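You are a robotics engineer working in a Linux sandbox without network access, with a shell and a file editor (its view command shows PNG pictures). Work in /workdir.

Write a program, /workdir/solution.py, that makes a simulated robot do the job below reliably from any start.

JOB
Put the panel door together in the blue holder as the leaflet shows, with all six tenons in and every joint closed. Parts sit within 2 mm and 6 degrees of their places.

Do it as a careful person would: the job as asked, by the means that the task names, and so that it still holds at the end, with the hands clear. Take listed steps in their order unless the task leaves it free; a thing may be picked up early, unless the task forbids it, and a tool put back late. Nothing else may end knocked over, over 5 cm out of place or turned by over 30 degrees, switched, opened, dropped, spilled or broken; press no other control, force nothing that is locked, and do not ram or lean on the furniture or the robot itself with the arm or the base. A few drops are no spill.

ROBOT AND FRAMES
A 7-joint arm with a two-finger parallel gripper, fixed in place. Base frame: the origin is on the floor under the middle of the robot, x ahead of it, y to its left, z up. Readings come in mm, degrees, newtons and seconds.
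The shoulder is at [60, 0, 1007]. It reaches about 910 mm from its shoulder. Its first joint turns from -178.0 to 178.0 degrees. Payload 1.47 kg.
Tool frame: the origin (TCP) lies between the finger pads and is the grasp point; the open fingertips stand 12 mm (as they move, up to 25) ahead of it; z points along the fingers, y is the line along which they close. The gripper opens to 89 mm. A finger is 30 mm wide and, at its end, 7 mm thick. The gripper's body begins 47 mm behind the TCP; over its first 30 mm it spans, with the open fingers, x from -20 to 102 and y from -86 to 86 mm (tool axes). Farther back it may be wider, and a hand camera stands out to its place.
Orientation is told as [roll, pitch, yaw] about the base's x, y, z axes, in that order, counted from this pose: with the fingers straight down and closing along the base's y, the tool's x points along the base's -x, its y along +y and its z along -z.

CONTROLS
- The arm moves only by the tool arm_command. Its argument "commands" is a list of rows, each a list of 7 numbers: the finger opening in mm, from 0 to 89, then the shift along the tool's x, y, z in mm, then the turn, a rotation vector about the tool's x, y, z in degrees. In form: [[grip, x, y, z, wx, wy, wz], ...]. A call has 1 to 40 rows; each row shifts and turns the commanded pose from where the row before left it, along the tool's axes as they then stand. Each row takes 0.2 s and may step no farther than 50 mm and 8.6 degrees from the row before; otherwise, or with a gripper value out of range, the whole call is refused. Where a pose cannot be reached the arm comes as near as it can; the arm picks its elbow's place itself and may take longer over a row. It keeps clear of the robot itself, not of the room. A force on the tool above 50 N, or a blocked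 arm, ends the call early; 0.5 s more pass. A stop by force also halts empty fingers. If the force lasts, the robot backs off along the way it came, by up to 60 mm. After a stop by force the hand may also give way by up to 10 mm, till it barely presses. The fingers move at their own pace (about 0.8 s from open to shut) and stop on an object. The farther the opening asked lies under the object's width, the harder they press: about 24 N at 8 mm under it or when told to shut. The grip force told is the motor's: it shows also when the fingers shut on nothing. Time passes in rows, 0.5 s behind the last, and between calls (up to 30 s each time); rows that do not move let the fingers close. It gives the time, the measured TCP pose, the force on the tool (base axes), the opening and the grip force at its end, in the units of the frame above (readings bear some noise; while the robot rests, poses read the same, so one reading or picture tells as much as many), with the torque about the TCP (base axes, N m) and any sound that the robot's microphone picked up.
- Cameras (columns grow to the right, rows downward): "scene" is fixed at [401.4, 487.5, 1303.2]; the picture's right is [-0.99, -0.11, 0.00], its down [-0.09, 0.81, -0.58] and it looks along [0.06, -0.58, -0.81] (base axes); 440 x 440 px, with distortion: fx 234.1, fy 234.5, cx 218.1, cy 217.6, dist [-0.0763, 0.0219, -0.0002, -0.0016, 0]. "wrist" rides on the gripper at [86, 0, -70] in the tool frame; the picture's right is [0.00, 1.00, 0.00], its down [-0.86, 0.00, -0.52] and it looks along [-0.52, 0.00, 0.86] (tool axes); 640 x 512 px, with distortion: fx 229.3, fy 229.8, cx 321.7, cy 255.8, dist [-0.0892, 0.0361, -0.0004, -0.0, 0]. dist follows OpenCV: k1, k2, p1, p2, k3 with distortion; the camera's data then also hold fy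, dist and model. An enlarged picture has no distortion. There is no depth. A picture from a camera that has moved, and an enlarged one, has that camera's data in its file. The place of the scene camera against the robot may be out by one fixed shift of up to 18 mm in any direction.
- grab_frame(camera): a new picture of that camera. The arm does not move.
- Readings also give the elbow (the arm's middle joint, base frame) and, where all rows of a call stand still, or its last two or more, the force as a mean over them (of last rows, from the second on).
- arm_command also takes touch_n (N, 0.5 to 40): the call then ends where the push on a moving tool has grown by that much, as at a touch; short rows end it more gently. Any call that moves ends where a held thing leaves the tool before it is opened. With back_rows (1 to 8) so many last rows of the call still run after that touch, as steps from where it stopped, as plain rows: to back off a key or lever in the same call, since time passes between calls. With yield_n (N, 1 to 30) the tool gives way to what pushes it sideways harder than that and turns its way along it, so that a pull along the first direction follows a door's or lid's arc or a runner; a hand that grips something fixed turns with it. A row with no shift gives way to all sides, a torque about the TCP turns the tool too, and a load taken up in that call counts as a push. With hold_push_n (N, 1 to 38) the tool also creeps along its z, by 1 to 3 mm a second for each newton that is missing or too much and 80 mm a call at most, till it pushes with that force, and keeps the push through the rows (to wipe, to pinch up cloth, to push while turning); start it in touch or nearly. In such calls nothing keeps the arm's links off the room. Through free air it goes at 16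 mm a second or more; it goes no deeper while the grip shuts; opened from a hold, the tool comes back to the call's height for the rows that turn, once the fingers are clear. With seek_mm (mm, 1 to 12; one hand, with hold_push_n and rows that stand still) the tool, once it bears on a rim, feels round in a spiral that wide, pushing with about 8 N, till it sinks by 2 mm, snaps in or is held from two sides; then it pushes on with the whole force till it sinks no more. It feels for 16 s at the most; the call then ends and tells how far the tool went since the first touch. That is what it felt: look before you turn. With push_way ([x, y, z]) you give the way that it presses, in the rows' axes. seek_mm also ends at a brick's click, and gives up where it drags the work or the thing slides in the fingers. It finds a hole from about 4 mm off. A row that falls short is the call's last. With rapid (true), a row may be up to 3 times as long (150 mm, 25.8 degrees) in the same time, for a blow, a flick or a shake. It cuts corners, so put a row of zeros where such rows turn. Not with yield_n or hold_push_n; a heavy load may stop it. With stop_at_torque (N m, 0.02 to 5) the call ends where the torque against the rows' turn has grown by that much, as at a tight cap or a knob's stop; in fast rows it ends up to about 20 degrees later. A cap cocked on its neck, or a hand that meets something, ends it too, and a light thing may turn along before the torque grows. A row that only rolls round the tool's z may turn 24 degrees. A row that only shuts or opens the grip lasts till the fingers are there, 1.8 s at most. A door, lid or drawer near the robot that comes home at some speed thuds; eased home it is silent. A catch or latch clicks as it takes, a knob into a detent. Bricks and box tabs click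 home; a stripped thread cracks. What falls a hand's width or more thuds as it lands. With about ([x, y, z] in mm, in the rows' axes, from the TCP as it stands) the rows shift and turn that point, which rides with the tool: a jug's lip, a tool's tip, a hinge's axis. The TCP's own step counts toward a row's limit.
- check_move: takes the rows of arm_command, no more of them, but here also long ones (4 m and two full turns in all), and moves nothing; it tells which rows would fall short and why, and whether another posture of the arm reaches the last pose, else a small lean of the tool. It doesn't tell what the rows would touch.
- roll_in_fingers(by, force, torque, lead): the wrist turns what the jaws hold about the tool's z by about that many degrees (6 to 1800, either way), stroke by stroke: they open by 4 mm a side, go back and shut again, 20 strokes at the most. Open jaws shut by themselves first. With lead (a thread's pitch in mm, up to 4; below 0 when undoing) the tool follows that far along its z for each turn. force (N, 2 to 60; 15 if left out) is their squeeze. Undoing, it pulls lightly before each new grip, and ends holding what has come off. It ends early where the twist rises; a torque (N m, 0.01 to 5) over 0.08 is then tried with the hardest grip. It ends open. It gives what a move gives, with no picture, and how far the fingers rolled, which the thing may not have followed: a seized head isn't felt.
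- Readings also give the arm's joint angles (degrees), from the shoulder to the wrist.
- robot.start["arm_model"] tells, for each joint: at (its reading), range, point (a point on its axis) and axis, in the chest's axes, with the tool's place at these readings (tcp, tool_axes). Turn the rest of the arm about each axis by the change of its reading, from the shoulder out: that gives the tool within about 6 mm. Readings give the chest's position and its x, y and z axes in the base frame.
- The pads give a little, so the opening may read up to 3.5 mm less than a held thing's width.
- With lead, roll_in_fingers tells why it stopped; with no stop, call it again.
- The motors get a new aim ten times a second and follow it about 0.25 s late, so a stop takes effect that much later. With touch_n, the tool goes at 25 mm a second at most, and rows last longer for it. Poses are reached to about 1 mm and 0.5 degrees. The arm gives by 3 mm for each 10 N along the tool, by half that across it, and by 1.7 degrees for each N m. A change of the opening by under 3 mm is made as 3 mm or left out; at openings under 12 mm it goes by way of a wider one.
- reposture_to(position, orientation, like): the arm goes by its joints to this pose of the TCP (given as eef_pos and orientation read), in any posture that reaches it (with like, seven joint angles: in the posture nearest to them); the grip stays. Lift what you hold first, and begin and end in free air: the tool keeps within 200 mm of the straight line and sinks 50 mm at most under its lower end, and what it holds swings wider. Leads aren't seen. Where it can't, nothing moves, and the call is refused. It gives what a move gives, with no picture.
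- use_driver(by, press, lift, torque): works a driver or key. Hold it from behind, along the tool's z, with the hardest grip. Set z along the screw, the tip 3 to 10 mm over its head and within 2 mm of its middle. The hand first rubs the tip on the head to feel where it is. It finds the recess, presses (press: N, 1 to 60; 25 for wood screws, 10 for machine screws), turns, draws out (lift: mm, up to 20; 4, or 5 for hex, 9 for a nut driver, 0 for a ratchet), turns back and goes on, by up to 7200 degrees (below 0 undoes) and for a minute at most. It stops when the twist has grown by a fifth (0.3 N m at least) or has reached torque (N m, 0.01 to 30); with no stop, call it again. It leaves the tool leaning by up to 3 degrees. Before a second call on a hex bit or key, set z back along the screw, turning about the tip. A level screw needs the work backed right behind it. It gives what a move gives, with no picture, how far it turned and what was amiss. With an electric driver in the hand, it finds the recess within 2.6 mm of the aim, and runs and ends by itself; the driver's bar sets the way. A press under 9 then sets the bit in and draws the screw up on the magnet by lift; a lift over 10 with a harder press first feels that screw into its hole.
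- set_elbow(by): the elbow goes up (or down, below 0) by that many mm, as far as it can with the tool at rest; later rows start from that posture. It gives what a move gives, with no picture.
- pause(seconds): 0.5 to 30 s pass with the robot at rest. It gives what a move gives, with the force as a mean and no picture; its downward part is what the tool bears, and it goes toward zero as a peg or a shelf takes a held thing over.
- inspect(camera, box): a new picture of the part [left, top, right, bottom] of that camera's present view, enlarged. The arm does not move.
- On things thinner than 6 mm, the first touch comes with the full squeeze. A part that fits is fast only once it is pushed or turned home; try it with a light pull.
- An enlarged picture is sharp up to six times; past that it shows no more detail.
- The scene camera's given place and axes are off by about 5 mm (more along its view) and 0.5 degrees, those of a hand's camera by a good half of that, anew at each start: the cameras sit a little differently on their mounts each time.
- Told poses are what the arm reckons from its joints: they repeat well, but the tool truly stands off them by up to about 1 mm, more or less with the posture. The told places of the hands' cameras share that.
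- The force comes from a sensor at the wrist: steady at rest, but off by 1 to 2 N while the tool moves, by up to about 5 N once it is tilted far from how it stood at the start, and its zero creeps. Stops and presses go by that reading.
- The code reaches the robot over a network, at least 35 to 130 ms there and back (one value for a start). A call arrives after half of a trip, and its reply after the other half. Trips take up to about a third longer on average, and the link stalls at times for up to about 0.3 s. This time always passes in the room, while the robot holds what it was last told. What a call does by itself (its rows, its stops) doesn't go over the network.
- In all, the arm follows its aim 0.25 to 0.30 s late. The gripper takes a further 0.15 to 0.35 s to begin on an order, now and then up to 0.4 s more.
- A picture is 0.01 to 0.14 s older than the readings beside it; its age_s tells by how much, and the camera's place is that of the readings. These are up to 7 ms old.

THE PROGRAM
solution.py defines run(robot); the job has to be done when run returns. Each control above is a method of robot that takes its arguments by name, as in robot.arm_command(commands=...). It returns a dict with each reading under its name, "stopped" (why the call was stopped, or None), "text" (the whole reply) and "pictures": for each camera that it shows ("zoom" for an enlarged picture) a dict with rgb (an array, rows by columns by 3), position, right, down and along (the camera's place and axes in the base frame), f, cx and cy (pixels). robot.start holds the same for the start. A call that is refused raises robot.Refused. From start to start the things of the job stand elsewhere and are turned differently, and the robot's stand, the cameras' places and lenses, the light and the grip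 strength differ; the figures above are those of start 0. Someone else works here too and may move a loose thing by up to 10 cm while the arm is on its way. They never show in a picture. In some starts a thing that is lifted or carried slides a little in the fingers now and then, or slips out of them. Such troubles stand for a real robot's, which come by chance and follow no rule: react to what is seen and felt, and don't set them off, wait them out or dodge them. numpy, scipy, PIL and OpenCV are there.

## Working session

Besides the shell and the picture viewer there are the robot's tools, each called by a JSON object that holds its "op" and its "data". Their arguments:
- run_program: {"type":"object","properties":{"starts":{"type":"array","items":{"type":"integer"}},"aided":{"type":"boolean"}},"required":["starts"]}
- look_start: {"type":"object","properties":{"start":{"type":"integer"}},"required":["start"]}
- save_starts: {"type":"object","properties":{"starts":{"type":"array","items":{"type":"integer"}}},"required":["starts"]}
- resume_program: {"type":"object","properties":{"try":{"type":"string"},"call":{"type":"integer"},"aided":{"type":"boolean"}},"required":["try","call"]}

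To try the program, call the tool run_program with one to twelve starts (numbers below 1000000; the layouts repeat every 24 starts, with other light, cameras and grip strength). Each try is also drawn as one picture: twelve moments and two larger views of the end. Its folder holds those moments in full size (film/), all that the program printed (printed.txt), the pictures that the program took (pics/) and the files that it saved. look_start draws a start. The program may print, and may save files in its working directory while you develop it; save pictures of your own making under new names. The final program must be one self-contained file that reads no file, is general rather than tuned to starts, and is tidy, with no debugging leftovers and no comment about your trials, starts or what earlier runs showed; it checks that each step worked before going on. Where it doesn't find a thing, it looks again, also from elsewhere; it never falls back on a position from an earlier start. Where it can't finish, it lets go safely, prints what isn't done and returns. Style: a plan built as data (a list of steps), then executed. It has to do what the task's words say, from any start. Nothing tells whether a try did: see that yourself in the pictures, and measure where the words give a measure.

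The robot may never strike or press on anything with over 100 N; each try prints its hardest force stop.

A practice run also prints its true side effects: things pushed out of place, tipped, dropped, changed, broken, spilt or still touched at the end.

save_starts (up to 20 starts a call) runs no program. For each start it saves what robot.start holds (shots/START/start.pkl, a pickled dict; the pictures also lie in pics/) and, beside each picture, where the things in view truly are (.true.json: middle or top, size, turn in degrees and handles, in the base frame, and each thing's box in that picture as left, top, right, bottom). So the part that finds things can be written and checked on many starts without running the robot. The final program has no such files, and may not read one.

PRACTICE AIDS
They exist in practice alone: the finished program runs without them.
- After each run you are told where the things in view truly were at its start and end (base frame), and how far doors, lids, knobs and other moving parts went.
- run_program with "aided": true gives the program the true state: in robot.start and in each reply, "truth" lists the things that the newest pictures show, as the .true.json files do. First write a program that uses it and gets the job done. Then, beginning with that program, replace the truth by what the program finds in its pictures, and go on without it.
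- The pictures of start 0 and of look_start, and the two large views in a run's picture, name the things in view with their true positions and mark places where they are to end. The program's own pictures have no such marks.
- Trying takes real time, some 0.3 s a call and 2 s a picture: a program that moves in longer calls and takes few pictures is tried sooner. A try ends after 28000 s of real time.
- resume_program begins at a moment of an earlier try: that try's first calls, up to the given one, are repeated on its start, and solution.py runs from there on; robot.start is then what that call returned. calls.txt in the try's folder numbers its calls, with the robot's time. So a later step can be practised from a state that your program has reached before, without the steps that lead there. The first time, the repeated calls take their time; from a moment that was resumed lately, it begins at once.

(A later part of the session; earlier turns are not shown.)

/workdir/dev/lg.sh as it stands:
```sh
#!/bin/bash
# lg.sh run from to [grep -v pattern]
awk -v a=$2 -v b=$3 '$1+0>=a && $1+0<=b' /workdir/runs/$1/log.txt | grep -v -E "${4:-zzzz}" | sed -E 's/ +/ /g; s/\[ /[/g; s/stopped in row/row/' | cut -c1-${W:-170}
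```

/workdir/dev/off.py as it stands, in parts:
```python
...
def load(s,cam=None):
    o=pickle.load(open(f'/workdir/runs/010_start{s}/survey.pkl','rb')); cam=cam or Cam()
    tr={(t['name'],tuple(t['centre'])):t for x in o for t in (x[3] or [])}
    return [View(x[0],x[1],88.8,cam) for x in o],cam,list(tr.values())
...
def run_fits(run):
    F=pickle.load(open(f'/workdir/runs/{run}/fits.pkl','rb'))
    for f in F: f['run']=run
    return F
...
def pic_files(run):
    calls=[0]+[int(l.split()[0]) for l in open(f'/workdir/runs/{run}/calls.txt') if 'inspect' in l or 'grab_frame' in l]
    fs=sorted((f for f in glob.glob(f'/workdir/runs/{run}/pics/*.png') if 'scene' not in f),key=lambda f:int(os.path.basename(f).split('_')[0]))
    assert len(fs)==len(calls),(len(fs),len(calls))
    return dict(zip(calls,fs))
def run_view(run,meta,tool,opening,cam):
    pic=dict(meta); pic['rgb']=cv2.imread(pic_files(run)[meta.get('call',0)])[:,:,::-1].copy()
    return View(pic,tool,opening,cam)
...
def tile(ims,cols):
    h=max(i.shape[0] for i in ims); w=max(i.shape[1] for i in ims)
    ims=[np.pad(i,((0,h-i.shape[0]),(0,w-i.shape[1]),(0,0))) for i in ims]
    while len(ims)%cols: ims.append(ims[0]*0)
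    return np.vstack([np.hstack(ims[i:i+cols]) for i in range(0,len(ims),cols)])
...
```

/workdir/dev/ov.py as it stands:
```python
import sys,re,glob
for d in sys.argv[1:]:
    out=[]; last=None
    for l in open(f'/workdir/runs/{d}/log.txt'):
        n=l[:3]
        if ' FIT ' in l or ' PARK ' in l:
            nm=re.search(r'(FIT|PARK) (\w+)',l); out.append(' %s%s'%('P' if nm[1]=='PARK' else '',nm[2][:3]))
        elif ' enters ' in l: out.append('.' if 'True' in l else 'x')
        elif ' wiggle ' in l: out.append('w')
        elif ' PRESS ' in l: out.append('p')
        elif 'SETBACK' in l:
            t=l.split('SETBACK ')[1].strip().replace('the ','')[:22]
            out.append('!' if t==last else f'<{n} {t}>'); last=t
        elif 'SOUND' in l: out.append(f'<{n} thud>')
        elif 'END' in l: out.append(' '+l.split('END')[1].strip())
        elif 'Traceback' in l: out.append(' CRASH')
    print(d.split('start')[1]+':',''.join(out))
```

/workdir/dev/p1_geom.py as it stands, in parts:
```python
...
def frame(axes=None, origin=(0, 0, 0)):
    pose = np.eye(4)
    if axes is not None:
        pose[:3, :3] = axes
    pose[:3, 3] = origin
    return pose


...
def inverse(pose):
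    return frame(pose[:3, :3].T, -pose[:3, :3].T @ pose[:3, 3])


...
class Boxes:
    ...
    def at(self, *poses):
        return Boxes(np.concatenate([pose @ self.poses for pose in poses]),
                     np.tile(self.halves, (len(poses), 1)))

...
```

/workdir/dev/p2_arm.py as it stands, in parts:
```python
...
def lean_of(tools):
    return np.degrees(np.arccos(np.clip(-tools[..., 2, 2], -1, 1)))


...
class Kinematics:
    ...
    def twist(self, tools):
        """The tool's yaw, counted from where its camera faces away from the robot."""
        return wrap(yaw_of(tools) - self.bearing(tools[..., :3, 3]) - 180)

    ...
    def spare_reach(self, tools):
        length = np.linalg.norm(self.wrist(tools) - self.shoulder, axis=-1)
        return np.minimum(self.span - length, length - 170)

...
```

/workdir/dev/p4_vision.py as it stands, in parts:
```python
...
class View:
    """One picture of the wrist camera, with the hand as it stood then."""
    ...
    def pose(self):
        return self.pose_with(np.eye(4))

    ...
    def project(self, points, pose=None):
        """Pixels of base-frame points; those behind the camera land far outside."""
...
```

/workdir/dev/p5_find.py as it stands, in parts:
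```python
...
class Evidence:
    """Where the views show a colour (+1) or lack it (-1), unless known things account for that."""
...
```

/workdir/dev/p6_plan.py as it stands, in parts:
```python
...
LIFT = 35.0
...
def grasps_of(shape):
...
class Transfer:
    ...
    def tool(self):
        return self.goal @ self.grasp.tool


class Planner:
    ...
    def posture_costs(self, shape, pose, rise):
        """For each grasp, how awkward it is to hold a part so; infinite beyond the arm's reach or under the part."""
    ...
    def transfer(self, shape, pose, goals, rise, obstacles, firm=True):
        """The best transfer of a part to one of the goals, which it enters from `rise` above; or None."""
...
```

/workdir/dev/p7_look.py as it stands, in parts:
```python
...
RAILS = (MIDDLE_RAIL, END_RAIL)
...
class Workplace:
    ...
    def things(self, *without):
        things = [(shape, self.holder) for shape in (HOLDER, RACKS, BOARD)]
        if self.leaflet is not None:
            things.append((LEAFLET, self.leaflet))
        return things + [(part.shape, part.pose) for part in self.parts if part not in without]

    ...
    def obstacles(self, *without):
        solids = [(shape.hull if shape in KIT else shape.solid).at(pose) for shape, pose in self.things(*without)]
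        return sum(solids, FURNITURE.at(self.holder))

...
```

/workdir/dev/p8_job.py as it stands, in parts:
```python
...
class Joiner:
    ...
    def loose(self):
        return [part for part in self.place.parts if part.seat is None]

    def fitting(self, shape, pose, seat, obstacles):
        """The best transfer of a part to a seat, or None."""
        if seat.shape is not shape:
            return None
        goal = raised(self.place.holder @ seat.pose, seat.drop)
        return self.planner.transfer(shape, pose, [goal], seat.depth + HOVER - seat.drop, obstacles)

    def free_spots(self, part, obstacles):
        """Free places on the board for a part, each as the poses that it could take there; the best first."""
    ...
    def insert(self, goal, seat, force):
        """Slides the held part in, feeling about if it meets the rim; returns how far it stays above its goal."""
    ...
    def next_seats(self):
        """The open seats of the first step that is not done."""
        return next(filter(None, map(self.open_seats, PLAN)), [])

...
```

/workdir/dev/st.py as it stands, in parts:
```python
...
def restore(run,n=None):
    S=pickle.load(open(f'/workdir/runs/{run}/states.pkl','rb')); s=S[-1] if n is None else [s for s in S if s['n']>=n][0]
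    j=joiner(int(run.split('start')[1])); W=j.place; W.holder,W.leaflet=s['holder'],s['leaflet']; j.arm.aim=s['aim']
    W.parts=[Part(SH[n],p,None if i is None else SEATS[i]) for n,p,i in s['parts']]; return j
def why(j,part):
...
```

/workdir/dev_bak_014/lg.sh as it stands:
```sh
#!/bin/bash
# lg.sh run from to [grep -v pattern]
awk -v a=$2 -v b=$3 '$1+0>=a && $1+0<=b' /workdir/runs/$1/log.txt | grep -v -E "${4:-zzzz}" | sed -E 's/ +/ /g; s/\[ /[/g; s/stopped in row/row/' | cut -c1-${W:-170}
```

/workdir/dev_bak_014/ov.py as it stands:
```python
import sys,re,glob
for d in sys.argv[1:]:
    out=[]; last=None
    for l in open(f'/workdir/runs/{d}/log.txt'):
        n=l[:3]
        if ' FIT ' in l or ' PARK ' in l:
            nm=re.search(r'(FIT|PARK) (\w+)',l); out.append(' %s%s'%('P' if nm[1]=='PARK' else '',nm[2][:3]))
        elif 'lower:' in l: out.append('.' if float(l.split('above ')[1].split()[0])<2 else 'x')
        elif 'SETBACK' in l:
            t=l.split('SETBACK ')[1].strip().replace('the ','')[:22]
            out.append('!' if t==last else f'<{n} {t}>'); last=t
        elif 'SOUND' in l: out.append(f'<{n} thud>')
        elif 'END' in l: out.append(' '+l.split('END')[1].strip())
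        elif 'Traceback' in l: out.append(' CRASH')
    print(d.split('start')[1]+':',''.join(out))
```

{"op": "run_program", "data": {"starts": [25,30,32,28,33,34,35,36,38,39,40,41], "aided": true}}

```text
start 25: the program ran to its end; ended at 411 s after 205 calls; force stops 0; side effects: none; picture: runs/016_start25/film.png
truly, at the start (base frame, mm): door stile middle [610.0, 80.0, 769.0], turned -90.0 degrees; door stile middle [535.0, 80.0, 769.0], turned -90.0 degrees; end rail middle [644.0, 448.0, 811.0], turned -19.0 degrees; middle rail middle [750.0, 438.0, 811.0], turned -78.0 degrees; end rail middle [870.0, 351.0, 793.0], turned -5.0 degrees; loose tenon middle [520.0, 415.0, 767.0], turned -90.0 degrees; loose tenon middle [520.0, 365.0, 767.0], turned -90.0 degrees; loose tenon middle [520.0, 315.0, 767.0], turned -90.0 degrees; loose tenon middle [575.0, 415.0, 767.0], turned -90.0 degrees; loose tenon middle [575.0, 365.0, 767.0], turned -90.0 degrees; loose tenon middle [575.0, 315.0, 767.0], turned -90.0 degrees; door panel middle [582.0, -220.0, 818.0], turned -90.0 degrees; door panel middle [682.0, -220.0, 818.0], turned -90.0 degrees; door parts board middle [645.0, 80.0, 755.0], turned -90.0 degrees; door holder middle [705.0, 80.0, 763.0], turned -90.0 degrees
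truly, at the end (base frame, mm): door stile middle [705.0, 80.0, 779.0], turned -90.0 degrees; door stile middle [535.0, 80.0, 769.0], turned -90.0 degrees; end rail middle [706.0, 230.0, 861.0], turned -90.0 degrees; middle rail middle [706.0, 80.0, 861.0], turned -90.0 degrees; end rail middle [870.0, 351.0, 793.0], turned -5.0 degrees; loose tenon middle [705.0, -70.0, 799.0], turned 90.0 degrees; loose tenon middle [520.0, 315.0, 767.0], turned -90.0 degrees; loose tenon middle [575.0, 415.0, 767.0], turned -90.0 degrees; loose tenon middle [575.0, 315.0, 767.0], turned -90.0 degrees; door panel middle [582.0, -220.0, 818.0], turned -90.0 degrees; door panel middle [682.0, -220.0, 818.0], turned -90.0 degrees
Setback: no end rail can be taken as it lies.
Setback: no end rail can be taken as it lies.
Setback: no end rail can be taken as it lies.
Setback: no end rail can be taken as it lies.
Not done: three rails onto the tenons, grooves inward.
Not done: two panels down the grooves.
Not done: three tenons into the rails.
Not done: upper stile onto the tenons.
Not done: closing the joints.

start 30: the program ran to its end; ended at 449 s after 211 calls; force stops 0; side effects: none; picture: runs/016_start30/film.png
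truly, at the start (base frame, mm): door stile middle [560.0, 30.0, 769.0], turned -90.0 degrees; door stile middle [485.0, 30.0, 769.0], turned -90.0 degrees; end rail middle [482.0, 457.0, 802.0], turned -116.0 degrees; middle rail middle [756.0, 380.0, 811.0], turned 98.0 degrees; end rail middle [832.0, 313.0, 750.0], turned 90.0 degrees; loose tenon middle [470.0, 365.0, 767.0], turned -90.0 degrees; loose tenon middle [470.0, 315.0, 767.0], turned -90.0 degrees; loose tenon middle [470.0, 265.0, 767.0], turned -90.0 degrees; loose tenon middle [525.0, 365.0, 767.0], turned -90.0 degrees; loose tenon middle [525.0, 315.0, 767.0], turned -90.0 degrees; loose tenon middle [525.0, 265.0, 767.0], turned -90.0 degrees; door panel middle [532.0, -270.0, 818.0], turned -90.0 degrees; door panel middle [632.0, -270.0, 818.0], turned -90.0 degrees
truly, at the end (base frame, mm): door stile middle [656.0, 29.0, 779.0], turned 90.0 degrees; door stile middle [485.0, 30.0, 769.0], turned -90.0 degrees; end rail middle [656.0, -121.0, 861.0], turned 90.0 degrees; middle rail middle [656.0, 30.0, 861.0], turned 90.0 degrees; end rail middle [832.0, 313.0, 750.0], turned 90.0 degrees; loose tenon middle [470.0, 365.0, 767.0], turned -90.0 degrees; loose tenon middle [525.0, 365.0, 767.0], turned -90.0 degrees; loose tenon middle [656.0, 179.0, 799.0], turned -90.0 degrees; loose tenon middle [525.0, 265.0, 767.0], turned -90.0 degrees; door panel middle [532.0, -270.0, 818.0], turned -90.0 degrees; door panel middle [632.0, -270.0, 818.0], turned -90.0 degrees
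Setback: no end rail can be taken as it lies.
Setback: no end rail can be taken as it lies.
Setback: no end rail can be taken as it lies.
Setback: no end rail can be taken as it lies.
Not done: three rails onto the tenons, grooves inward.
Not done: two panels down the grooves.
Not done: three tenons into the rails.
Not done: upper stile onto the tenons.
Not done: closing the joints.

start 32: the program ran to its end; ended at 659 s after 358 calls; force stops 0; side effects: none; picture: runs/016_start32/film.png
truly, at the start (base frame, mm): door stile middle [610.0, 80.0, 769.0], turned -90.0 degrees; door stile middle [535.0, 80.0, 769.0], turned -90.0 degrees; end rail middle [787.0, 130.0, 811.0], turned -148.0 degrees; middle rail middle [752.0, 318.0, 811.0], turned 58.0 degrees; end rail middle [738.0, 437.0, 811.0], turned 13.0 degrees; loose tenon middle [520.0, 415.0, 767.0], turned -90.0 degrees; loose tenon middle [520.0, 365.0, 767.0], turned -90.0 degrees; loose tenon middle [520.0, 315.0, 767.0], turned -90.0 degrees; loose tenon middle [575.0, 415.0, 767.0], turned -90.0 degrees; loose tenon middle [575.0, 365.0, 767.0], turned -90.0 degrees; loose tenon middle [575.0, 315.0, 767.0], turned -90.0 degrees; door panel middle [582.0, -220.0, 818.0], turned -90.0 degrees; door panel middle [682.0, -220.0, 818.0], turned -90.0 degrees; door parts board middle [645.0, 80.0, 755.0], turned -90.0 degrees; door holder middle [705.0, 80.0, 763.0], turned -90.0 degrees
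truly, at the end (base frame, mm): door stile middle [706.0, 80.0, 779.0], turned -90.0 degrees; door stile middle [706.0, 79.0, 944.0], turned -90.0 degrees; end rail middle [706.0, 230.0, 861.0], turned -90.0 degrees; middle rail middle [706.0, 80.0, 861.0], turned 90.0 degrees; end rail middle [706.0, -70.0, 861.0], turned 89.0 degrees; door panel middle [706.0, 5.0, 861.0], turned 90.0 degrees; door panel middle [706.0, 154.0, 861.0], turned 90.0 degrees; door holder middle [705.0, 80.0, 763.0], turned -90.0 degrees; door parts board middle [645.0, 80.0, 755.0], turned -90.0 degrees
The door is put together.

start 28: the program ran to its end; ended at 1163 s after 533 calls; force stops 0; side effects: none; picture: runs/016_start28/film.png
truly, at the start (base frame, mm): door stile middle [467.0, 220.0, 769.0], turned -96.0 degrees; door stile middle [385.0, 180.0, 769.0], turned -90.0 degrees; end rail middle [338.0, 372.0, 811.0], turned 19.0 degrees; middle rail middle [639.0, 432.0, 811.0], turned -15.0 degrees; end rail middle [530.0, 401.0, 811.0], turned 65.0 degrees; loose tenon middle [370.0, 515.0, 767.0], turned -90.0 degrees; loose tenon middle [370.0, 465.0, 767.0], turned -90.0 degrees; loose tenon middle [370.0, 415.0, 767.0], turned -90.0 degrees; loose tenon middle [425.0, 515.0, 767.0], turned -90.0 degrees; loose tenon middle [425.0, 465.0, 767.0], turned -90.0 degrees; loose tenon middle [425.0, 415.0, 767.0], turned -90.0 degrees; door panel middle [432.0, -120.0, 818.0], turned -90.0 degrees; door panel middle [533.0, -120.0, 818.0], turned -90.0 degrees; door parts board middle [495.0, 180.0, 755.0], turned -90.0 degrees; door holder middle [555.0, 180.0, 763.0], turned -90.0 degrees
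truly, at the end (base frame, mm): door stile middle [555.0, 180.0, 779.0], turned -90.0 degrees; door stile middle [385.0, 180.0, 769.0], turned -90.0 degrees; end rail middle [555.0, 29.0, 861.0], turned 89.0 degrees; middle rail middle [555.0, 180.0, 861.0], turned 90.0 degrees; end rail middle [556.0, 330.0, 861.0], turned -90.0 degrees; loose tenon middle [556.0, 179.0, 924.0], turned -90.0 degrees; loose tenon middle [503.0, 244.0, 759.0], turned 3.0 degrees; loose tenon middle [555.0, 29.0, 924.0], turned -91.0 degrees; door panel middle [555.0, 104.0, 861.0], turned 90.0 degrees; door panel middle [555.0, 254.0, 861.0], turned 90.0 degrees; door holder middle [555.0, 180.0, 763.0], turned -90.0 degrees; door leaflet middle [796.0, 249.0, 873.0], turned -92.0 degrees; door parts board middle [495.0, 180.0, 755.0], turned -90.0 degrees
Setback: the arm was stopped on its way (stopped in row 13: the held thing left the tool; the commanded pose is now the measured one).
Setback: the tenon slipped out of the fingers.
Setback: no tenon is in sight.
Setback: no tenon is in sight.
Setback: no tenon is in sight.
Setback: no tenon is in sight.
Not done: three tenons into the rails.
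Not done: upper stile onto the tenons.
Not done: closing the joints.

start 33: the program ran to its end; ended at 782 s after 395 calls; force stops 0; side effects: none; picture: runs/016_start33/film.png
truly, at the start (base frame, mm): door stile middle [560.0, -20.0, 769.0], turned -90.0 degrees; door stile middle [485.0, -20.0, 769.0], turned -90.0 degrees; end rail middle [590.0, 201.0, 811.0], turned -123.0 degrees; middle rail middle [687.0, 360.0, 811.0], turned 161.0 degrees; end rail middle [744.0, 333.0, 811.0], turned 78.0 degrees; loose tenon middle [470.0, 315.0, 767.0], turned -90.0 degrees; loose tenon middle [470.0, 265.0, 767.0], turned -90.0 degrees; loose tenon middle [470.0, 215.0, 767.0], turned -90.0 degrees; loose tenon middle [525.0, 315.0, 767.0], turned -90.0 degrees; loose tenon middle [525.0, 265.0, 767.0], turned -90.0 degrees; loose tenon middle [525.0, 215.0, 767.0], turned -90.0 degrees; door panel middle [532.0, -320.0, 818.0], turned -90.0 degrees; door panel middle [632.0, -320.0, 818.0], turned -90.0 degrees; door parts board middle [595.0, -20.0, 755.0], turned -90.0 degrees; door holder middle [655.0, -20.0, 763.0], turned -90.0 degrees
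truly, at the end (base frame, mm): door stile middle [656.0, -20.0, 779.0], turned -90.0 degrees; door stile middle [656.0, -20.0, 944.0], turned -90.0 degrees; end rail middle [655.0, -170.0, 861.0], turned 90.0 degrees; middle rail middle [656.0, -20.0, 861.0], turned 89.0 degrees; end rail middle [656.0, 130.0, 861.0], turned -89.0 degrees; door panel middle [656.0, 55.0, 861.0], turned 90.0 degrees; door panel middle [655.0, -95.0, 861.0], turned -90.0 degrees; door holder middle [655.0, -20.0, 763.0], turned -90.0 degrees; door parts board middle [595.0, -20.0, 755.0], turned -90.0 degrees; door leaflet middle [903.0, -112.0, 873.0], turned -94.0 degrees
Setback: the stile slipped out of the fingers.
The door is put together.

start 34: the program ran to its end; ended at 1011 s after 490 calls; force stops 0; side effects: none; picture: runs/016_start34/film.png
truly, at the start (base frame, mm): door stile middle [460.0, 130.0, 769.0], turned -90.0 degrees; door stile middle [385.0, 130.0, 769.0], turned -90.0 degrees; end rail middle [468.0, 357.0, 811.0], turned 112.0 degrees; middle rail middle [601.0, 368.0, 811.0], turned -136.0 degrees; end rail middle [630.0, 476.0, 811.0], turned 7.0 degrees; loose tenon middle [370.0, 465.0, 767.0], turned -90.0 degrees; loose tenon middle [370.0, 415.0, 767.0], turned -90.0 degrees; loose tenon middle [370.0, 365.0, 767.0], turned -90.0 degrees; loose tenon middle [425.0, 465.0, 767.0], turned -90.0 degrees; loose tenon middle [425.0, 415.0, 767.0], turned -90.0 degrees; loose tenon middle [425.0, 365.0, 767.0], turned -90.0 degrees; door panel middle [432.0, -170.0, 818.0], turned -90.0 degrees; door panel middle [532.0, -170.0, 818.0], turned -90.0 degrees
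truly, at the end (base frame, mm): door stile middle [556.0, 130.0, 779.0], turned -90.0 degrees; door stile middle [556.0, 130.0, 944.0], turned -90.0 degrees; end rail middle [556.0, 280.0, 861.0], turned -87.0 degrees; middle rail middle [556.0, 130.0, 862.0], turned -91.0 degrees; end rail middle [556.0, -20.0, 861.0], turned 90.0 degrees; door panel middle [556.0, 55.0, 861.0], turned 90.0 degrees; door panel middle [556.0, 204.0, 861.0], turned 90.0 degrees; door holder middle [555.0, 130.0, 763.0], turned -90.0 degrees; door parts board middle [495.0, 130.0, 755.0], turned -90.0 degrees
Setback: the stile is not where it was.
Setback: the panel did not stay in place.
Setback: no panel is in sight.
The door is put together.

start 35: the program ran to its end; ended at 695 s after 356 calls; force stops 0; side effects: none; picture: runs/016_start35/film.png
truly, at the start (base frame, mm): door stile middle [560.0, 130.0, 769.0], turned -90.0 degrees; door stile middle [485.0, 130.0, 769.0], turned -90.0 degrees; end rail middle [445.0, 317.0, 811.0], turned 116.0 degrees; middle rail middle [646.0, 492.0, 811.0], turned -133.0 degrees; end rail middle [645.0, 354.0, 811.0], turned 53.0 degrees; loose tenon middle [470.0, 465.0, 767.0], turned -90.0 degrees; loose tenon middle [470.0, 415.0, 767.0], turned -90.0 degrees; loose tenon middle [470.0, 365.0, 767.0], turned -90.0 degrees; loose tenon middle [525.0, 465.0, 767.0], turned -90.0 degrees; loose tenon middle [525.0, 415.0, 767.0], turned -90.0 degrees; loose tenon middle [525.0, 365.0, 767.0], turned -90.0 degrees; door panel middle [532.0, -170.0, 818.0], turned -90.0 degrees; door panel middle [632.0, -170.0, 818.0], turned -90.0 degrees; door parts board middle [595.0, 130.0, 755.0], turned -90.0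 degrees; door holder middle [655.0, 130.0, 763.0], turned -90.0 degrees; door leaflet middle [877.0, 137.0, 873.0], turned -89.0 degrees
truly, at the end (base frame, mm): door stile middle [655.0, 129.0, 779.0], turned -90.0 degrees; door stile middle [656.0, 129.0, 944.0], turned -90.0 degrees; end rail middle [655.0, 279.0, 861.0], turned -89.0 degrees; middle rail middle [655.0, 129.0, 861.0], turned -90.0 degrees; end rail middle [656.0, -21.0, 861.0], turned 89.0 degrees; door panel middle [656.0, 54.0, 861.0], turned 90.0 degrees; door panel middle [655.0, 203.0, 861.0], turned 90.0 degrees; door parts board middle [595.0, 130.0, 755.0], turned -90.0 degrees; door holder middle [655.0, 130.0, 763.0], turned -90.0 degrees
The door is put together.

start 36: the program ran to its end; ended at 695 s after 356 calls; force stops 0; side effects: none; picture: runs/016_start36/film.png
truly, at the start (base frame, mm): door stile middle [510.0, 30.0, 769.0], turned -90.0 degrees; door stile middle [435.0, 30.0, 769.0], turned -90.0 degrees; end rail middle [518.0, 383.0, 811.0], turned 99.0 degrees; middle rail middle [635.0, 270.0, 811.0], turned -174.0 degrees; end rail middle [614.0, 410.0, 811.0], turned -164.0 degrees; loose tenon middle [420.0, 365.0, 767.0], turned -90.0 degrees; loose tenon middle [420.0, 315.0, 767.0], turned -90.0 degrees; loose tenon middle [420.0, 265.0, 767.0], turned -90.0 degrees; loose tenon middle [475.0, 365.0, 767.0], turned -90.0 degrees; loose tenon middle [475.0, 315.0, 767.0], turned -90.0 degrees; loose tenon middle [475.0, 265.0, 767.0], turned -90.0 degrees; door panel middle [482.0, -270.0, 818.0], turned -90.0 degrees; door panel middle [582.0, -270.0, 818.0], turned -90.0 degrees
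truly, at the end (base frame, mm): door stile middle [606.0, 31.0, 779.0], turned 90.0 degrees; door stile middle [606.0, 31.0, 944.0], turned 90.0 degrees; end rail middle [606.0, 181.0, 861.0], turned -90.0 degrees; middle rail middle [606.0, 31.0, 861.0], turned -89.0 degrees; end rail middle [605.0, -119.0, 861.0], turned 89.0 degrees; door panel middle [606.0, -44.0, 861.0], turned -90.0 degrees; door panel middle [606.0, 106.0, 861.0], turned 90.0 degrees; door parts board middle [545.0, 30.0, 755.0], turned -90.0 degrees; door holder middle [605.0, 30.0, 763.0], turned -90.0 degrees
The door is put together.

start 38: the program ran to its end; ended at 1182 s after 602 calls; force stops 0; side effects: none; picture: runs/016_start38/film.png
truly, at the start (base frame, mm): door stile middle [560.0, 30.0, 769.0], turned -90.0 degrees; door stile middle [485.0, 30.0, 769.0], turned -90.0 degrees; end rail middle [729.0, 119.0, 811.0], turned -145.0 degrees; middle rail middle [648.0, 399.0, 811.0], turned 4.0 degrees; end rail middle [640.0, 266.0, 811.0], turned -176.0 degrees; loose tenon middle [470.0, 365.0, 767.0], turned -90.0 degrees; loose tenon middle [470.0, 315.0, 767.0], turned -90.0 degrees; loose tenon middle [470.0, 265.0, 767.0], turned -90.0 degrees; loose tenon middle [525.0, 365.0, 767.0], turned -90.0 degrees; loose tenon middle [525.0, 315.0, 767.0], turned -90.0 degrees; loose tenon middle [525.0, 265.0, 767.0], turned -90.0 degrees; door panel middle [532.0, -270.0, 818.0], turned -90.0 degrees; door panel middle [633.0, -270.0, 818.0], turned -90.0 degrees; door parts board middle [595.0, 30.0, 755.0], turned -90.0 degrees; door holder middle [655.0, 30.0, 763.0], turned -90.0 degrees
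truly, at the end (base frame, mm): door stile middle [656.0, 30.0, 779.0], turned 90.0 degrees; door stile middle [657.0, 30.0, 944.0], turned -90.0 degrees; end rail middle [657.0, 180.0, 861.0], turned -90.0 degrees; middle rail middle [657.0, 30.0, 861.0], turned 91.0 degrees; end rail middle [657.0, -120.0, 861.0], turned 90.0 degrees; door panel middle [657.0, -44.0, 861.0], turned -90.0 degrees; door panel middle [656.0, 105.0, 861.0], turned 90.0 degrees; door holder middle [656.0, 30.0, 763.0], turned -90.0 degrees; door parts board middle [595.0, 30.0, 755.0], turned -90.0 degrees
Setback: the arm was stopped on its way (stopped in row 4: the held thing left the tool; the commanded pose is now the measured one).
Setback: the stile slipped out of the fingers.
Setback: the arm was stopped on its way (stopped in row 4: the held thing left the tool; the commanded pose is now the measured one).
Setback: the stile slipped out of the fingers.
Setback: the stile does not go in.
The door is put together.

start 39: the program ran to its end; ended at 707 s after 348 calls; force stops 0; side effects: none; picture: runs/016_start39/film.png
truly, at the start (base frame, mm): door stile middle [460.0, -20.0, 769.0], turned -90.0 degrees; door stile middle [385.0, -20.0, 769.0], turned -90.0 degrees; end rail middle [455.0, 396.0, 802.0], turned 2.0 degrees; middle rail middle [589.0, 213.0, 811.0], turned 148.0 degrees; end rail middle [684.0, 251.0, 802.0], turned 99.0 degrees; loose tenon middle [370.0, 315.0, 767.0], turned -90.0 degrees; loose tenon middle [370.0, 265.0, 767.0], turned -90.0 degrees; loose tenon middle [370.0, 215.0, 767.0], turned -90.0 degrees; loose tenon middle [425.0, 315.0, 767.0], turned -90.0 degrees; loose tenon middle [425.0, 265.0, 767.0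], turned -90.0 degrees; loose tenon middle [425.0, 215.0, 767.0], turned -90.0 degrees; door panel middle [432.0, -320.0, 818.0], turned -90.0 degrees; door panel middle [532.0, -320.0, 818.0], turned -90.0 degrees; door parts board middle [495.0, -20.0, 755.0], turned -90.0 degrees; door holder middle [555.0, -20.0, 763.0], turned -90.0 degrees
truly, at the end (base frame, mm): door stile middle [555.0, -19.0, 779.0], turned -90.0 degrees; door stile middle [556.0, -19.0, 944.0], turned -90.0 degrees; end rail middle [555.0, 131.0, 861.0], turned -90.0 degrees; middle rail middle [555.0, -20.0, 861.0], turned 90.0 degrees; end rail middle [556.0, -170.0, 861.0], turned 90.0 degrees; door panel middle [555.0, 55.0, 861.0], turned 90.0 degrees; door panel middle [555.0, -94.0, 861.0], turned -90.0 degrees; door parts board middle [495.0, -20.0, 755.0], turned -90.0 degrees; door holder middle [555.0, -20.0, 763.0], turned -90.0 degrees
The door is put together.

start 40: the program ran to its end; ended at 633 s after 341 calls; force stops 0; side effects: none; picture: runs/016_start40/film.png
truly, at the start (base frame, mm): door stile middle [460.0, 130.0, 769.0], turned -90.0 degrees; door stile middle [385.0, 130.0, 769.0], turned -90.0 degrees; end rail middle [331.0, 348.0, 811.0], turned -136.0 degrees; middle rail middle [601.0, 495.0, 811.0], turned -77.0 degrees; end rail middle [686.0, 465.0, 802.0], turned 74.0 degrees; loose tenon middle [370.0, 365.0, 767.0], turned -90.0 degrees; loose tenon middle [425.0, 465.0, 767.0], turned -90.0 degrees; loose tenon middle [425.0, 415.0, 767.0], turned -90.0 degrees; loose tenon middle [425.0, 365.0, 767.0], turned -90.0 degrees; door panel middle [432.0, -170.0, 818.0], turned -90.0 degrees; door panel middle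 [532.0, -170.0, 818.0], turned -90.0 degrees; door parts board middle [495.0, 130.0, 755.0], turned -90.0 degrees; door holder middle [555.0, 130.0, 763.0], turned -90.0 degrees
truly, at the end (base frame, mm): door stile middle [556.0, 130.0, 779.0], turned -90.0 degrees; door stile middle [556.0, 130.0, 944.0], turned -90.0 degrees; end rail middle [556.0, 279.0, 861.0], turned -90.0 degrees; middle rail middle [556.0, 130.0, 861.0], turned -92.0 degrees; end rail middle [555.0, -20.0, 861.0], turned 89.0 degrees; door panel middle [556.0, 54.0, 861.0], turned 90.0 degrees; door panel middle [556.0, 204.0, 861.0], turned 90.0 degrees; door holder middle [555.0, 130.0, 763.0], turned -90.0 degrees; door parts board middle [495.0, 130.0, 755.0], turned -90.0 degrees
The door is put together.

start 41: the program ran to its end; ended at 702 s after 349 calls; force stops 0; side effects: none; picture: runs/016_start41/film.png
truly, at the start (base frame, mm): door stile middle [560.0, -20.0, 769.0], turned -90.0 degrees; door stile middle [485.0, -20.0, 769.0], turned -90.0 degrees; end rail middle [724.0, 402.0, 802.0], turned -22.0 degrees; middle rail middle [735.0, 202.0, 811.0], turned -152.0 degrees; end rail middle [626.0, 204.0, 811.0], turned 0.0 degrees; loose tenon middle [470.0, 315.0, 767.0], turned -90.0 degrees; loose tenon middle [470.0, 265.0, 767.0], turned -90.0 degrees; loose tenon middle [470.0, 215.0, 767.0], turned -90.0 degrees; loose tenon middle [525.0, 315.0, 767.0], turned -90.0 degrees; loose tenon middle [525.0, 265.0, 767.0], turned -90.0 degrees; loose tenon middle [525.0, 215.0, 767.0], turned -90.0 degrees; door panel middle [532.0, -320.0, 818.0], turned -90.0 degrees; door panel middle [632.0, -320.0, 818.0], turned -90.0 degrees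; door parts board middle [595.0, -20.0, 755.0], turned -90.0 degrees; door holder middle [655.0, -20.0, 763.0], turned -90.0 degrees
truly, at the end (base frame, mm): door stile middle [656.0, -20.0, 779.0], turned -90.0 degrees; door stile middle [656.0, -20.0, 944.0], turned -90.0 degrees; end rail middle [655.0, 130.0, 861.0], turned -89.0 degrees; middle rail middle [656.0, -20.0, 861.0], turned 89.0 degrees; end rail middle [656.0, -171.0, 861.0], turned 91.0 degrees; door panel middle [656.0, 55.0, 861.0], turned 90.0 degrees; door panel middle [655.0, -96.0, 861.0], turned -90.0 degrees; door parts board middle [595.0, -20.0, 755.0], turned -90.0 degrees; door holder middle [655.0, -20.0, 763.0], turned -90.0 degrees
The door is put together.
```

```bash
cd /workdir/dev; python ov.py 016_start{25,28,30,32,33,34,35,36,38,39,40,41}; cat > /tmp/q.py <<'E'
import sys; sys.path.insert(0,'/workdir/dev')
from st import *
for run in ('016_start25','016_start30'):
    j=restore(run)
    for p in j.loose():
        if p.shape in RAILS: why(j,p)
E
python /tmp/q.py
```

```text
25:  sti. ten. ten. ten. mid. end.<168 no end rail can be tak>!!! real 744 cpu 119
28:  sti. ten. ten. ten. mid. end. end. pan.p pan.p ten. ten<283 thud><283 arm was stopped on its><284 tenon slipped out of f> ten.<364 no tenon is in sight>!!! real 1802 cpu 389
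30:  sti.p ten. ten. ten. mid. end.<174 no end rail can be tak>!!! real 781 cpu 113
32:  sti. ten. tenxx.p ten. end. mid.p end. pan.p pan.p ten. ten. ten. sti.p real 1174 cpu 122
33:  stixwww. ten. ten. ten. end. midxwww. end. pan.p pan. ten. ten. ten. sti<336 stile slipped out of f> sti.p real 1333 cpu 143
34:  sti<047 stile is not where it > sti. ten. ten. ten. end. end. mid. pan. pan.<268 panel did not stay in ><324 no panel is in sight> pan. ten. ten. ten. sti.p real 1671 cpu 299
35:  stiw. ten. ten. ten. mid. end. end. pan.p pan.p ten. ten. ten. sti.p real 1200 cpu 123
36:  sti. tenwxx.p ten. ten. end. mid. end. pan.p pan. ten. ten. ten. sti.p real 1231 cpu 118
38:  stiw.. ten. ten. ten. mid. end.p end. pan.p pan.p ten. ten. ten. sti<335 arm was stopped on its><336 stile slipped out of f> sti<368 arm was stopped on its><369 stile slipped out of f> Psti. stiwwwxwwwxwwwxwwwxwwwxxwwwxwwwxwwwxwwwx<514 stile does not go in>. Psti. sti.p real 2226 cpu 193
39:  sti. ten. ten. ten. end. mid. end. pan.p pan.p ten. ten. ten. sti.p real 1217 cpu 121
40:  sti. ten. ten. ten. end. mid. end. pan.p pan. ten. ten. ten. sti.p real 1141 cpu 115
41:  stiwww. ten. ten. ten. end. end. mid. pan.p pan. ten. ten. ten. sti.p real 1199 cpu 116
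end rail [869.72 351.44 792.31] long axis [-0.81  0.06 -0.58] grasps 2784 lean ok 781 reach ok 16
  free 16 [(20, 50)]
end rail [833.78 313.71 747.05] long axis [-1.    0.   -0.01] grasps 2784 lean ok 500 reach ok 23
  free 0 []
  best room 1.892135499363178 40.0 45.56335313064993
   []
```

```bash
cd /workdir/dev; W=170 ./lg.sh 016_start30 15 40 "TRUTH|look_for"; grep STOCK ../runs/016_start25/log.txt | head -1 | cut -c1-600
```

```text
015 22 fit calibrate assembly [11, 13, 15] [-0.33 0.93 -0.41 -0.02 -0.05 -0.01] sup 0.88 n 2355
016 22 fit calibrate open fingers [16] [-0.29 1.87 -2.65 0. 0. -0. ] sup 1.00 n 224
016 22 fit calibrate assembly [11, 13, 15] [-1.67 0.63 -2.43 -0.01 -0.03 0.13] sup 0.87 n 2387
016 22 fit calibrate open fingers [16] [0.01 0.05 -0. 0. 0. -0. ] sup 1.00 n 224
016 22 fit calibrate assembly [11, 13, 15] [-0.08 0.01 -0.06 -0.01 -0.02 0.02] sup 0.88 n 2386
024 45 votes (416, np.int64(416))
024 45 votes (0, 0)
024 45 fit refit stile [11, 13, 15] [0.21 0.01 0.05 0.14 0.04 -0.01] sup 1.00 n 1263
024 45 fit refit stile [11, 13, 15] [-0.01 -0.03 -0.07 0. 0. 0. ] sup 0.99 n 1265
024 45 votes (407, np.int64(64))
024 45 votes (0, 0)
024 45 fit refit stile [11, 13, 15] [0.12 -0.03 -0.15 -0.58 0.02 0. ] sup 0.99 n 647
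024 45 fit refit stile [11, 13, 15] [-0. -0. 0.08 -0. -0. -0.01] sup 0.99 n 646
026 76 fit refit middle rail [26] [-0.13 0.38 -0.74 -0.58 -0.28 -0.11] sup 0.87 n 279
026 76 fit refit middle rail [26] [0.09 0.19 0.96 -0.02 -0.07 -0. ] sup 0.88 n 287
026 76 votes (34, np.int64(34))
026 76 votes (22, np.int64(6))
028 80 fit refit middle rail [26, 28] [-0.12 2.17 -2.23 -0.54 0.04 -0.08] sup 0.77 n 551
028 80 fit refit middle rail [26, 28] [-0.64 0.08 2.2 -0.03 0.68 0. ] sup 0.62 n 528
028 80 votes (102, np.int64(98))
028 80 votes (41, np.int64(7))
030 82 fit refit middle rail [30] [2.12 0.91 -0.76 0.09 0.02 -0.99] sup 0.71 n 359
030 82 fit refit middle rail [30] [-0.08 0.17 -0.15 0.01 -0.01 -0.07] sup 0.71 n 359
030 82 votes (37, np.int64(37))
030 82 votes (77, np.int64(11))
032 85 fit refit middle rail [30, 32] [0.22 -0.71 -1.84 -0.17 0.04 0.23] sup 0.57 n 731
032 85 fit refit middle rail [30, 32] [-0.15 0.01 0.27 -0.02 -0.02 -0.12] sup 0.52 n 730
032 85 votes (130, np.int64(89))
032 85 votes (108, np.int64(10))
034 88 fit refit middle rail [34] [0.32 -0.48 1.38 0.04 -0.04 -0.09] sup 0.89 n 315
034 88 fit refit middle rail [34] [0.21 0.44 0.26 0.01 -0.01 -0.03] sup 0.90 n 315
034 88 votes (87, np.int64(87))
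034 88 votes (28, np.int64(26))
036 91 fit refit middle rail [34, 36] [0.08 0.07 -1.22 -0.05 0.09 -0.14] sup 0.69 n 676
036 91 fit refit middle rail [34, 36] [0.02 -0.17 -0.48 -0.04 0. -0.06] sup 0.64 n 676
036 91 votes (112, np.int64(85))
036 91 votes (116, np.int64(95))
036 91 STOCK [655.5 30.16 758.41] True ['panel@[632.7 -270.3 817.8] yaw-90 tilt2.0', 'panel@[532.7 -270.5 818.8] yaw-90 tilt2.1', 'stile@[560.4 30.2 768.3] yaw90 tilt0.0'
036 91 FIT stile@[560.4 30.2 768.3] yaw90 tilt0.0 -> [0. 0. 20.] w20 lean 0/0 cost 0.3 [-0. 0. 10.]
040 100 fit measure_seat assembly [38, 40] [1.95 -1.27 -0.06 -0.01 -0.03 -0.21] sup 0.83 n 579
044   106 STOCK [705.25  80.67 758.26] True ['panel@[ 682.2 -220.2  816.8] yaw-90 tilt2.2', 'panel@[ 582.2 -220.2  818.2] yaw-90 tilt2.1', 'stile@[610.1  80.7 768.2] yaw90 tilt0.0', 'stile@[535.1  80.6 768.2] yaw90 tilt180.0', 'end rail@[869.7 351.4 792.3] yaw175 tilt125.7', 'middle rail@[749.9 438.  810.9] yaw102 tilt0.0', 'end rail@[644.  448.  811.3] yaw-19 tilt0.1'] 13
```

```bash
cd /workdir/dev; cat > /tmp/q.py <<'E'
import sys; sys.path.insert(0,'/workdir/dev')
from st import *
j=restore('016_start25'); P=j.planner
p=[p for p in j.loose() if p.shape in RAILS][0]; seats=j.next_seats(); print([s.pose[:3,3] for s in seats]); print(p.pose)
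G=grasps_of(p.shape); c=P.posture_costs(p.shape,p.pose,LIFT)
for i in np.nonzero(np.isfinite(c))[0][:16]: g=G[i]; print(g.contact, g.tool[:3,2], g.tool[:3,0], g.firm, '%.1f'%g.cost, 'spare %.0f'%P.kinematics.spare_reach(p.pose@g.tool), 'twist %.0f'%P.kinematics.twist(p.pose@g.tool))
obs=j.place.obstacles(p)
for goals in j.free_spots(p,obs):
    t=P.transfer(p.shape,p.pose,goals,LIFT,obs,firm=False) if goals else None
    print(len(goals), goals[0][:3,3] if goals else '', t and (t.goal[:3,2], lean_of(t.tool), bool(j.fitting(p.shape,t.goal,seats[0],obs))))
E
python /tmp/q.py; ls ../runs/016_start25/ ../runs/016_start25/film | head -30
```

```text
[array([150. ,   0. , 102.5])]
[[ -0.58   0.08  -0.81 869.72]
 [  0.05   1.     0.06 351.44]
 [  0.81   0.    -0.58 792.31]
 [  0.     0.     0.     1.  ]]
[15.15  0.   50.42] [-0.97  0.   -0.26] [ 0.26  0.   -0.97] True 1.9 spare 32 twist -30
[13.52  0.   49.98] [-0.97  0.   -0.26] [ 0.26  0.   -0.97] True 1.6 spare 30 twist -30
[12.09  0.   49.45] [-0.97  0.   -0.26] [ 0.26  0.   -0.97] True 1.2 spare 28 twist -30
[10.54  0.   49.06] [-0.97  0.   -0.26] [ 0.26  0.   -0.97] True 0.8 spare 25 twist -30
[ 9.12  0.   48.59] [-0.97  0.   -0.26] [ 0.26  0.   -0.97] True 0.4 spare 23 twist -30
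[ 7.6   0.   48.21] [-0.97  0.   -0.26] [ 0.26  0.   -0.97] True 0.1 spare 21 twist -30
[ 5.65  0.   47.66] [-0.97  0.   -0.26] [ 0.26  0.   -0.97] True 0.1 spare 18 twist -30
[15.08  0.   40.08] [-0.97  0.   -0.26] [ 0.26  0.   -0.97] True 1.8 spare 25 twist -30
[13.65  0.   39.29] [-0.97  0.   -0.26] [ 0.26  0.   -0.97] True 1.4 spare 23 twist -30
[12.27  0.   38.55] [-0.97  0.   -0.26] [ 0.26  0.   -0.97] True 1.0 spare 21 twist -30
[10.82  0.   38.01] [-0.97  0.   -0.26] [ 0.26  0.   -0.97] True 0.7 spare 19 twist -30
[ 9.42  0.   37.44] [-0.97  0.   -0.26] [ 0.26  0.   -0.97] True 0.3 spare 16 twist -29
[ 7.95  0.   36.97] [-0.97  0.   -0.26] [ 0.26  0.   -0.97] True 0.1 spare 14 twist -29
[15.08  0.   26.08] [-0.97  0.   -0.26] [ 0.26  0.   -0.97] True 1.8 spare 17 twist -29
[13.65  0.   25.29] [-0.97  0.   -0.26] [ 0.26  0.   -0.97] True 1.4 spare 15 twist -29
[12.27  0.   24.55] [-0.97  0.   -0.26] [ 0.26  0.   -0.97] True 1.0 spare 13 twist -29
8 [605.42   0.45 810.76] None
8 [605.51 -39.55 810.76] None
8 [605.59 -79.55 810.76] None
8 [605.08 160.45 810.76] None
8 [ 765.85 -199.2   810.76] None
8 [ 765.93 -239.2   810.76] None
6 [605.42   0.45 768.26] None
6 [605.51 -39.55 768.26] None
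6 [605.16 120.45 768.26] None
6 [ 765.93 -239.2   768.26] None
8 [ 785.93 -239.16  768.26] None
4 [ 505.85 -199.76  768.26] None
8 [ 785.93 -239.16  758.26] None
2 [605.42   0.45 758.26] None
2 [605.51 -39.55 758.26] None
2 [605.16 120.45 758.26] None
4 [ 765.93 -239.2   758.26] None
4 [ 765.85 -199.2   758.26] None
../runs/016_start25/:
calls.txt
film
film.png
fits.pkl
log.txt
pics
printed.txt
solution.py
states.pkl

../runs/016_start25/film:
00_0s.png
01_19s.png
02_77s.png
03_96s.png
04_118s.png
05_142s.png
06_170s.png
07_214s.png
08_252s.png
09_301s.png
10_358s.png
11_411s.png
```

View /workdir/runs/016_start25/film/11_411s.png

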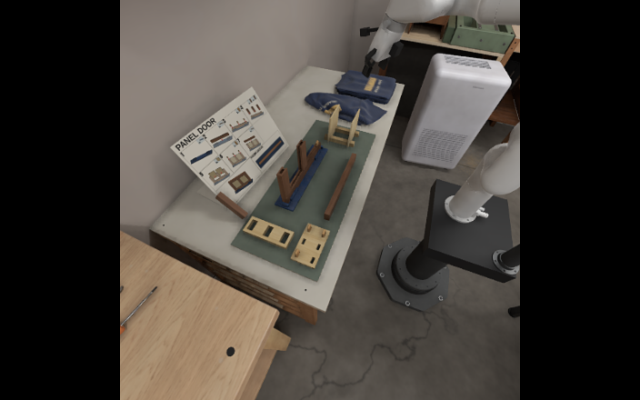

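```bash
cd /workdir/dev; W=170 ./lg.sh 016_start28 278 365 "settled|measure_grip" | head -50; cat v1.py
```

```text
278 507 fit refit tenon [275, 278] [-0.53 -0.02 0.49 0. 1.07 -0.4 ] sup 0.90 n 533
278 507 fit refit tenon [275, 278] [0.59 0. 0.13 0. 0. 0.02] sup 0.91 n 525
278 507 fit examine tenon [275] [-0.15 0.13 0.06 0.03 0.19 -0.03] sup 0.97 n 261
278 507 fit examine tenon [278] [-0. -0.11 0.2 0.01 0.14 -0.06] sup 0.98 n 264
282 515 TRUTH loose tenon [427. 465. 803.] {'yaw': -90.0, 'tilt': 0}
282 515 picked gap 8.1 F [0.1 0.2 0.1] q [29. 27. 22. 111. 0. 33. -42.]
283 518 TRUTH loose tenon [503. 244. 759.] {'yaw': 177.0, 'tilt': 90}
283 518 stop: row 13: the held thing left the tool; the commanded pose is now the measured one [-0.2 0.5 0.3] gap 0.0
283 518 SOUND ['heard: thud, thud']
283 518 SETBACK the arm was stopped on its way (row 13: the held thing left the tool; the commanded pose is now the measured one)
284 519 SETBACK the tenon slipped out of the fingers
300 555 fit look_for tenon [298, 300] [-0.58 2.3 -1.84 -1.87 -1.6 -2.35] sup 0.33 n 314
300 555 fit look_for tenon [298, 300] [1.75 -1.95 -1.8 2.48 0.85 1.86] sup 0.30 n 324
300 555 fit look_for tenon [298, 300] [-0.52 -1.41 1.84 4. 0.21 -0.51] sup 0.33 n 346
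300 555 fit look_for tenon [298, 300] [1.64 -0.85 -1.03 -3.57 4.27 -0.21] sup 0.30 n 306
300 555 fit look_for tenon [298, 300] [1.88 -0.95 1.34 -1.04 -1.75 1.51] sup 0.36 n 314
304 560 fit look_for tenon [302, 304] [-0.65 0.54 -1.91 -7.75 -1.8 -0.43] sup 0.42 n 457
308 566 fit look_for tenon [306, 308] [1.21 -2.22 -1.42 2.4 -1.25 -0.87] sup 0.38 n 432
344 671 STOCK [555.73 180.71 758.05] True ['stile@[385.7 180.7 767.9] yaw90 tilt179.9'] 12
344 671 FIT tenon@[425.6 415. 766.9] yaw-90 tilt0.0 -> [150. 0. 164.5] w8 lean 15/15 cost 1.5 [0.74 0. 12.03]
346 679 fit measure_seat assembly [346] [1.28 0.4 0.07 -0.06 0.03 -0.5 ] sup 0.90 n 343
351 688 fit refit tenon [348, 351] [-0.51 0.31 0.38 -0.06 1.03 -0.21] sup 0.94 n 532
351 688 fit refit tenon [348, 351] [0.57 0.03 0.14 0. 0. 0.01] sup 0.94 n 526
351 688 fit examine tenon [348] [-0.13 0.05 0.09 -0.03 0.13 0.01] sup 0.97 n 261
351 688 fit examine tenon [351] [0.01 -0.06 0.15 0.02 0.12 -0.02] sup 0.95 n 265
355 696 TRUTH loose tenon [426. 416. 803.] {'yaw': -90.0, 'tilt': 1}
355 696 picked gap 8.1 F [0.3 -0.2 0. ] q [13. 23. 34. 120. -4. 30. -43.]
356 700 TRUTH loose tenon [556. 29. 956.] {'yaw': -90.0, 'tilt': 1}
358 702 TRUTH loose tenon [555. 29. 944.] {'yaw': -90.0, 'tilt': 0}
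359 703 TRUTH loose tenon [555. 29. 938.] {'yaw': -90.0, 'tilt': 0}
359 703 lower: above 14.90 off [0.02 -0.23] dF [-0.2 0. -0.3] dT [-0.04 0.04 0. ]
360 705 lower: above 10.80 off [0.22 -0.23] dF [0.2 -0.3 -0.3] dT [0.03 0.07 -0. ]
360 705 enters True
361 706 TRUTH loose tenon [556. 29. 929.] {'yaw': -90.0, 'tilt': 0}
361 706 lower: above 6.20 off [0.22 -0.33] dF [0. -0.1 -0.1] dT [-0.01 0.03 0.01]
362 708 TRUTH loose tenon [555. 29. 924.] {'yaw': -91.0, 'tilt': 0}
364 709 fit release tenon [364] [-0.07 0.14 0.63 0.06 0.12 -0.32] sup 0.98 n 242
364 709 released [0.15 0.07 0.63]
364 709 SETBACK no tenon is in sight
from off import *
ims=[]
for a in sys.argv[1:]:
    run,c,*rest=a.split(':'); run=run if 'start' in run else '%s_start%s'%tuple(run.split('/')); which=int(rest[0]) if rest else -1
    F=[f for f in run_fits(run) if f['n']==int(c)]; f=F[int(rest[1]) if len(rest)>1 else 0]; shape,views,screens=unpack_fit(f)
    im=draw(views[which],[(shape,f['result'])],1,screens=screens); cv2.putText(im,'%s %s %.2f'%(a,f['who'],f['support']),(5,15),0,0.5,(0,255,255)); ims.append(im)
cv2.imwrite('/tmp/a.png',tile(ims,2 if len(ims)<5 else 3))
```

```bash
cd /workdir/dev; cat >> st.py <<'E'
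def view_at(j,run,call,opening=89):
    fn=pic_files(run)[call]; d=json.load(open(fn[:-4]+'.json')); d['rgb']=cv2.imread(fn)[:,:,::-1].copy(); d['call']=call
    F=first_meta(run); told=frame(np.c_[d['right'],d['down'],d['along']],d['position'])
    if d['rgb'].shape[:2]==(512,640) and 'dist' in d: tool=told@F
    else:
        m=[v for f in run_fits(run) for v in f['views'] if v[0].get('call')==call]; return run_view(run,*m[0],j.camera)
    return View(d,tool,opening,j.camera)
@cache
def first_meta(run):
    m,tool,_=run_fits(run)[0]['views'][0]; return inverse(frame(np.c_[m['right'],m['down'],m['along']],m['position']))@tool
def wide_calls(run,a,b): return [int(l.split()[0]) for l in open(f'/workdir/runs/{run}/calls.txt') if 'grab_frame' in l and a<=int(l.split()[0])<=b]
_restore=restore
def restore(run,n=None):
    S=pickle.load(open(f'/workdir/runs/{run}/states.pkl','rb')); s=S[-1] if n is None else [s for s in S if s['n']>=n][0]
    j=_restore(run,n); j.camera.mount=s['mount']; j.camera.board_tint=s['tint']; return j
def crop(v,p,r=30,scale=4):
    u=v.project(np.array([p],float))[0].round().astype(int); im=np.pad(v.rgb,((r,r),(r,r),(0,0)))
    u=np.clip(u,0,np.array(v.rgb.shape[1::-1])-1); c=im[u[1]:u[1]+2*r,u[0]:u[0]+2*r]
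    return cv2.resize((255*(c[:,:,::-1]/255.)**0.7).astype(np.uint8),None,fx=scale,fy=scale,interpolation=cv2.INTER_CUBIC)
E
cat > /tmp/q.py <<'E'
import sys; sys.path.insert(0,'/workdir/dev')
from st import *
run='016_start28'; j=restore(run,344); C=wide_calls(run,284,344); print(C)
V=[view_at(j,run,c) for c in C]; p=np.array([503,244,759.])
E=Evidence(V,'pale',j.place.things())
print([round(float(E.at(i,p[None])[0]),2) for i in range(len(V))])
cv2.imwrite('/tmp/a.png',tile([crop(v,p) for v in V],4))
E
python /tmp/q.py; grep -c . ../runs/016_start28/calls.txt; awk '$1>=308 && $1<=344' ../runs/016_start28/calls.txt | awk '{printf "%s:%s ", $1,$2}' | cut -c1-900
```

```text
[286, 288, 290, 292, 294, 296, 322, 324, 326, 328, 330, 332]
[1.0, 0.0, 1.0, 1.0, 1.0, 1.0, 1.0, 0.0, 0.0, -0.0, 0.0, 1.0]
533
308:565.6 309:573.6 310:573.7 311:576.4 312:576.4 313:586.4 314:586.5 315:589.0 316:589.0 317:597.9 318:598.0 319:600.5 320:600.5 321:606.8 322:606.9 323:609.8 324:609.9 325:613.1 326:613.2 327:615.8 328:615.9 329:618.3 330:618.4 331:620.8 332:620.9 333:637.3 334:637.4 335:639.8 336:639.9 337:652.4 338:652.5 339:654.9 340:655.0 341:668.0 342:668.1 343:670.7 344:670.8 
```

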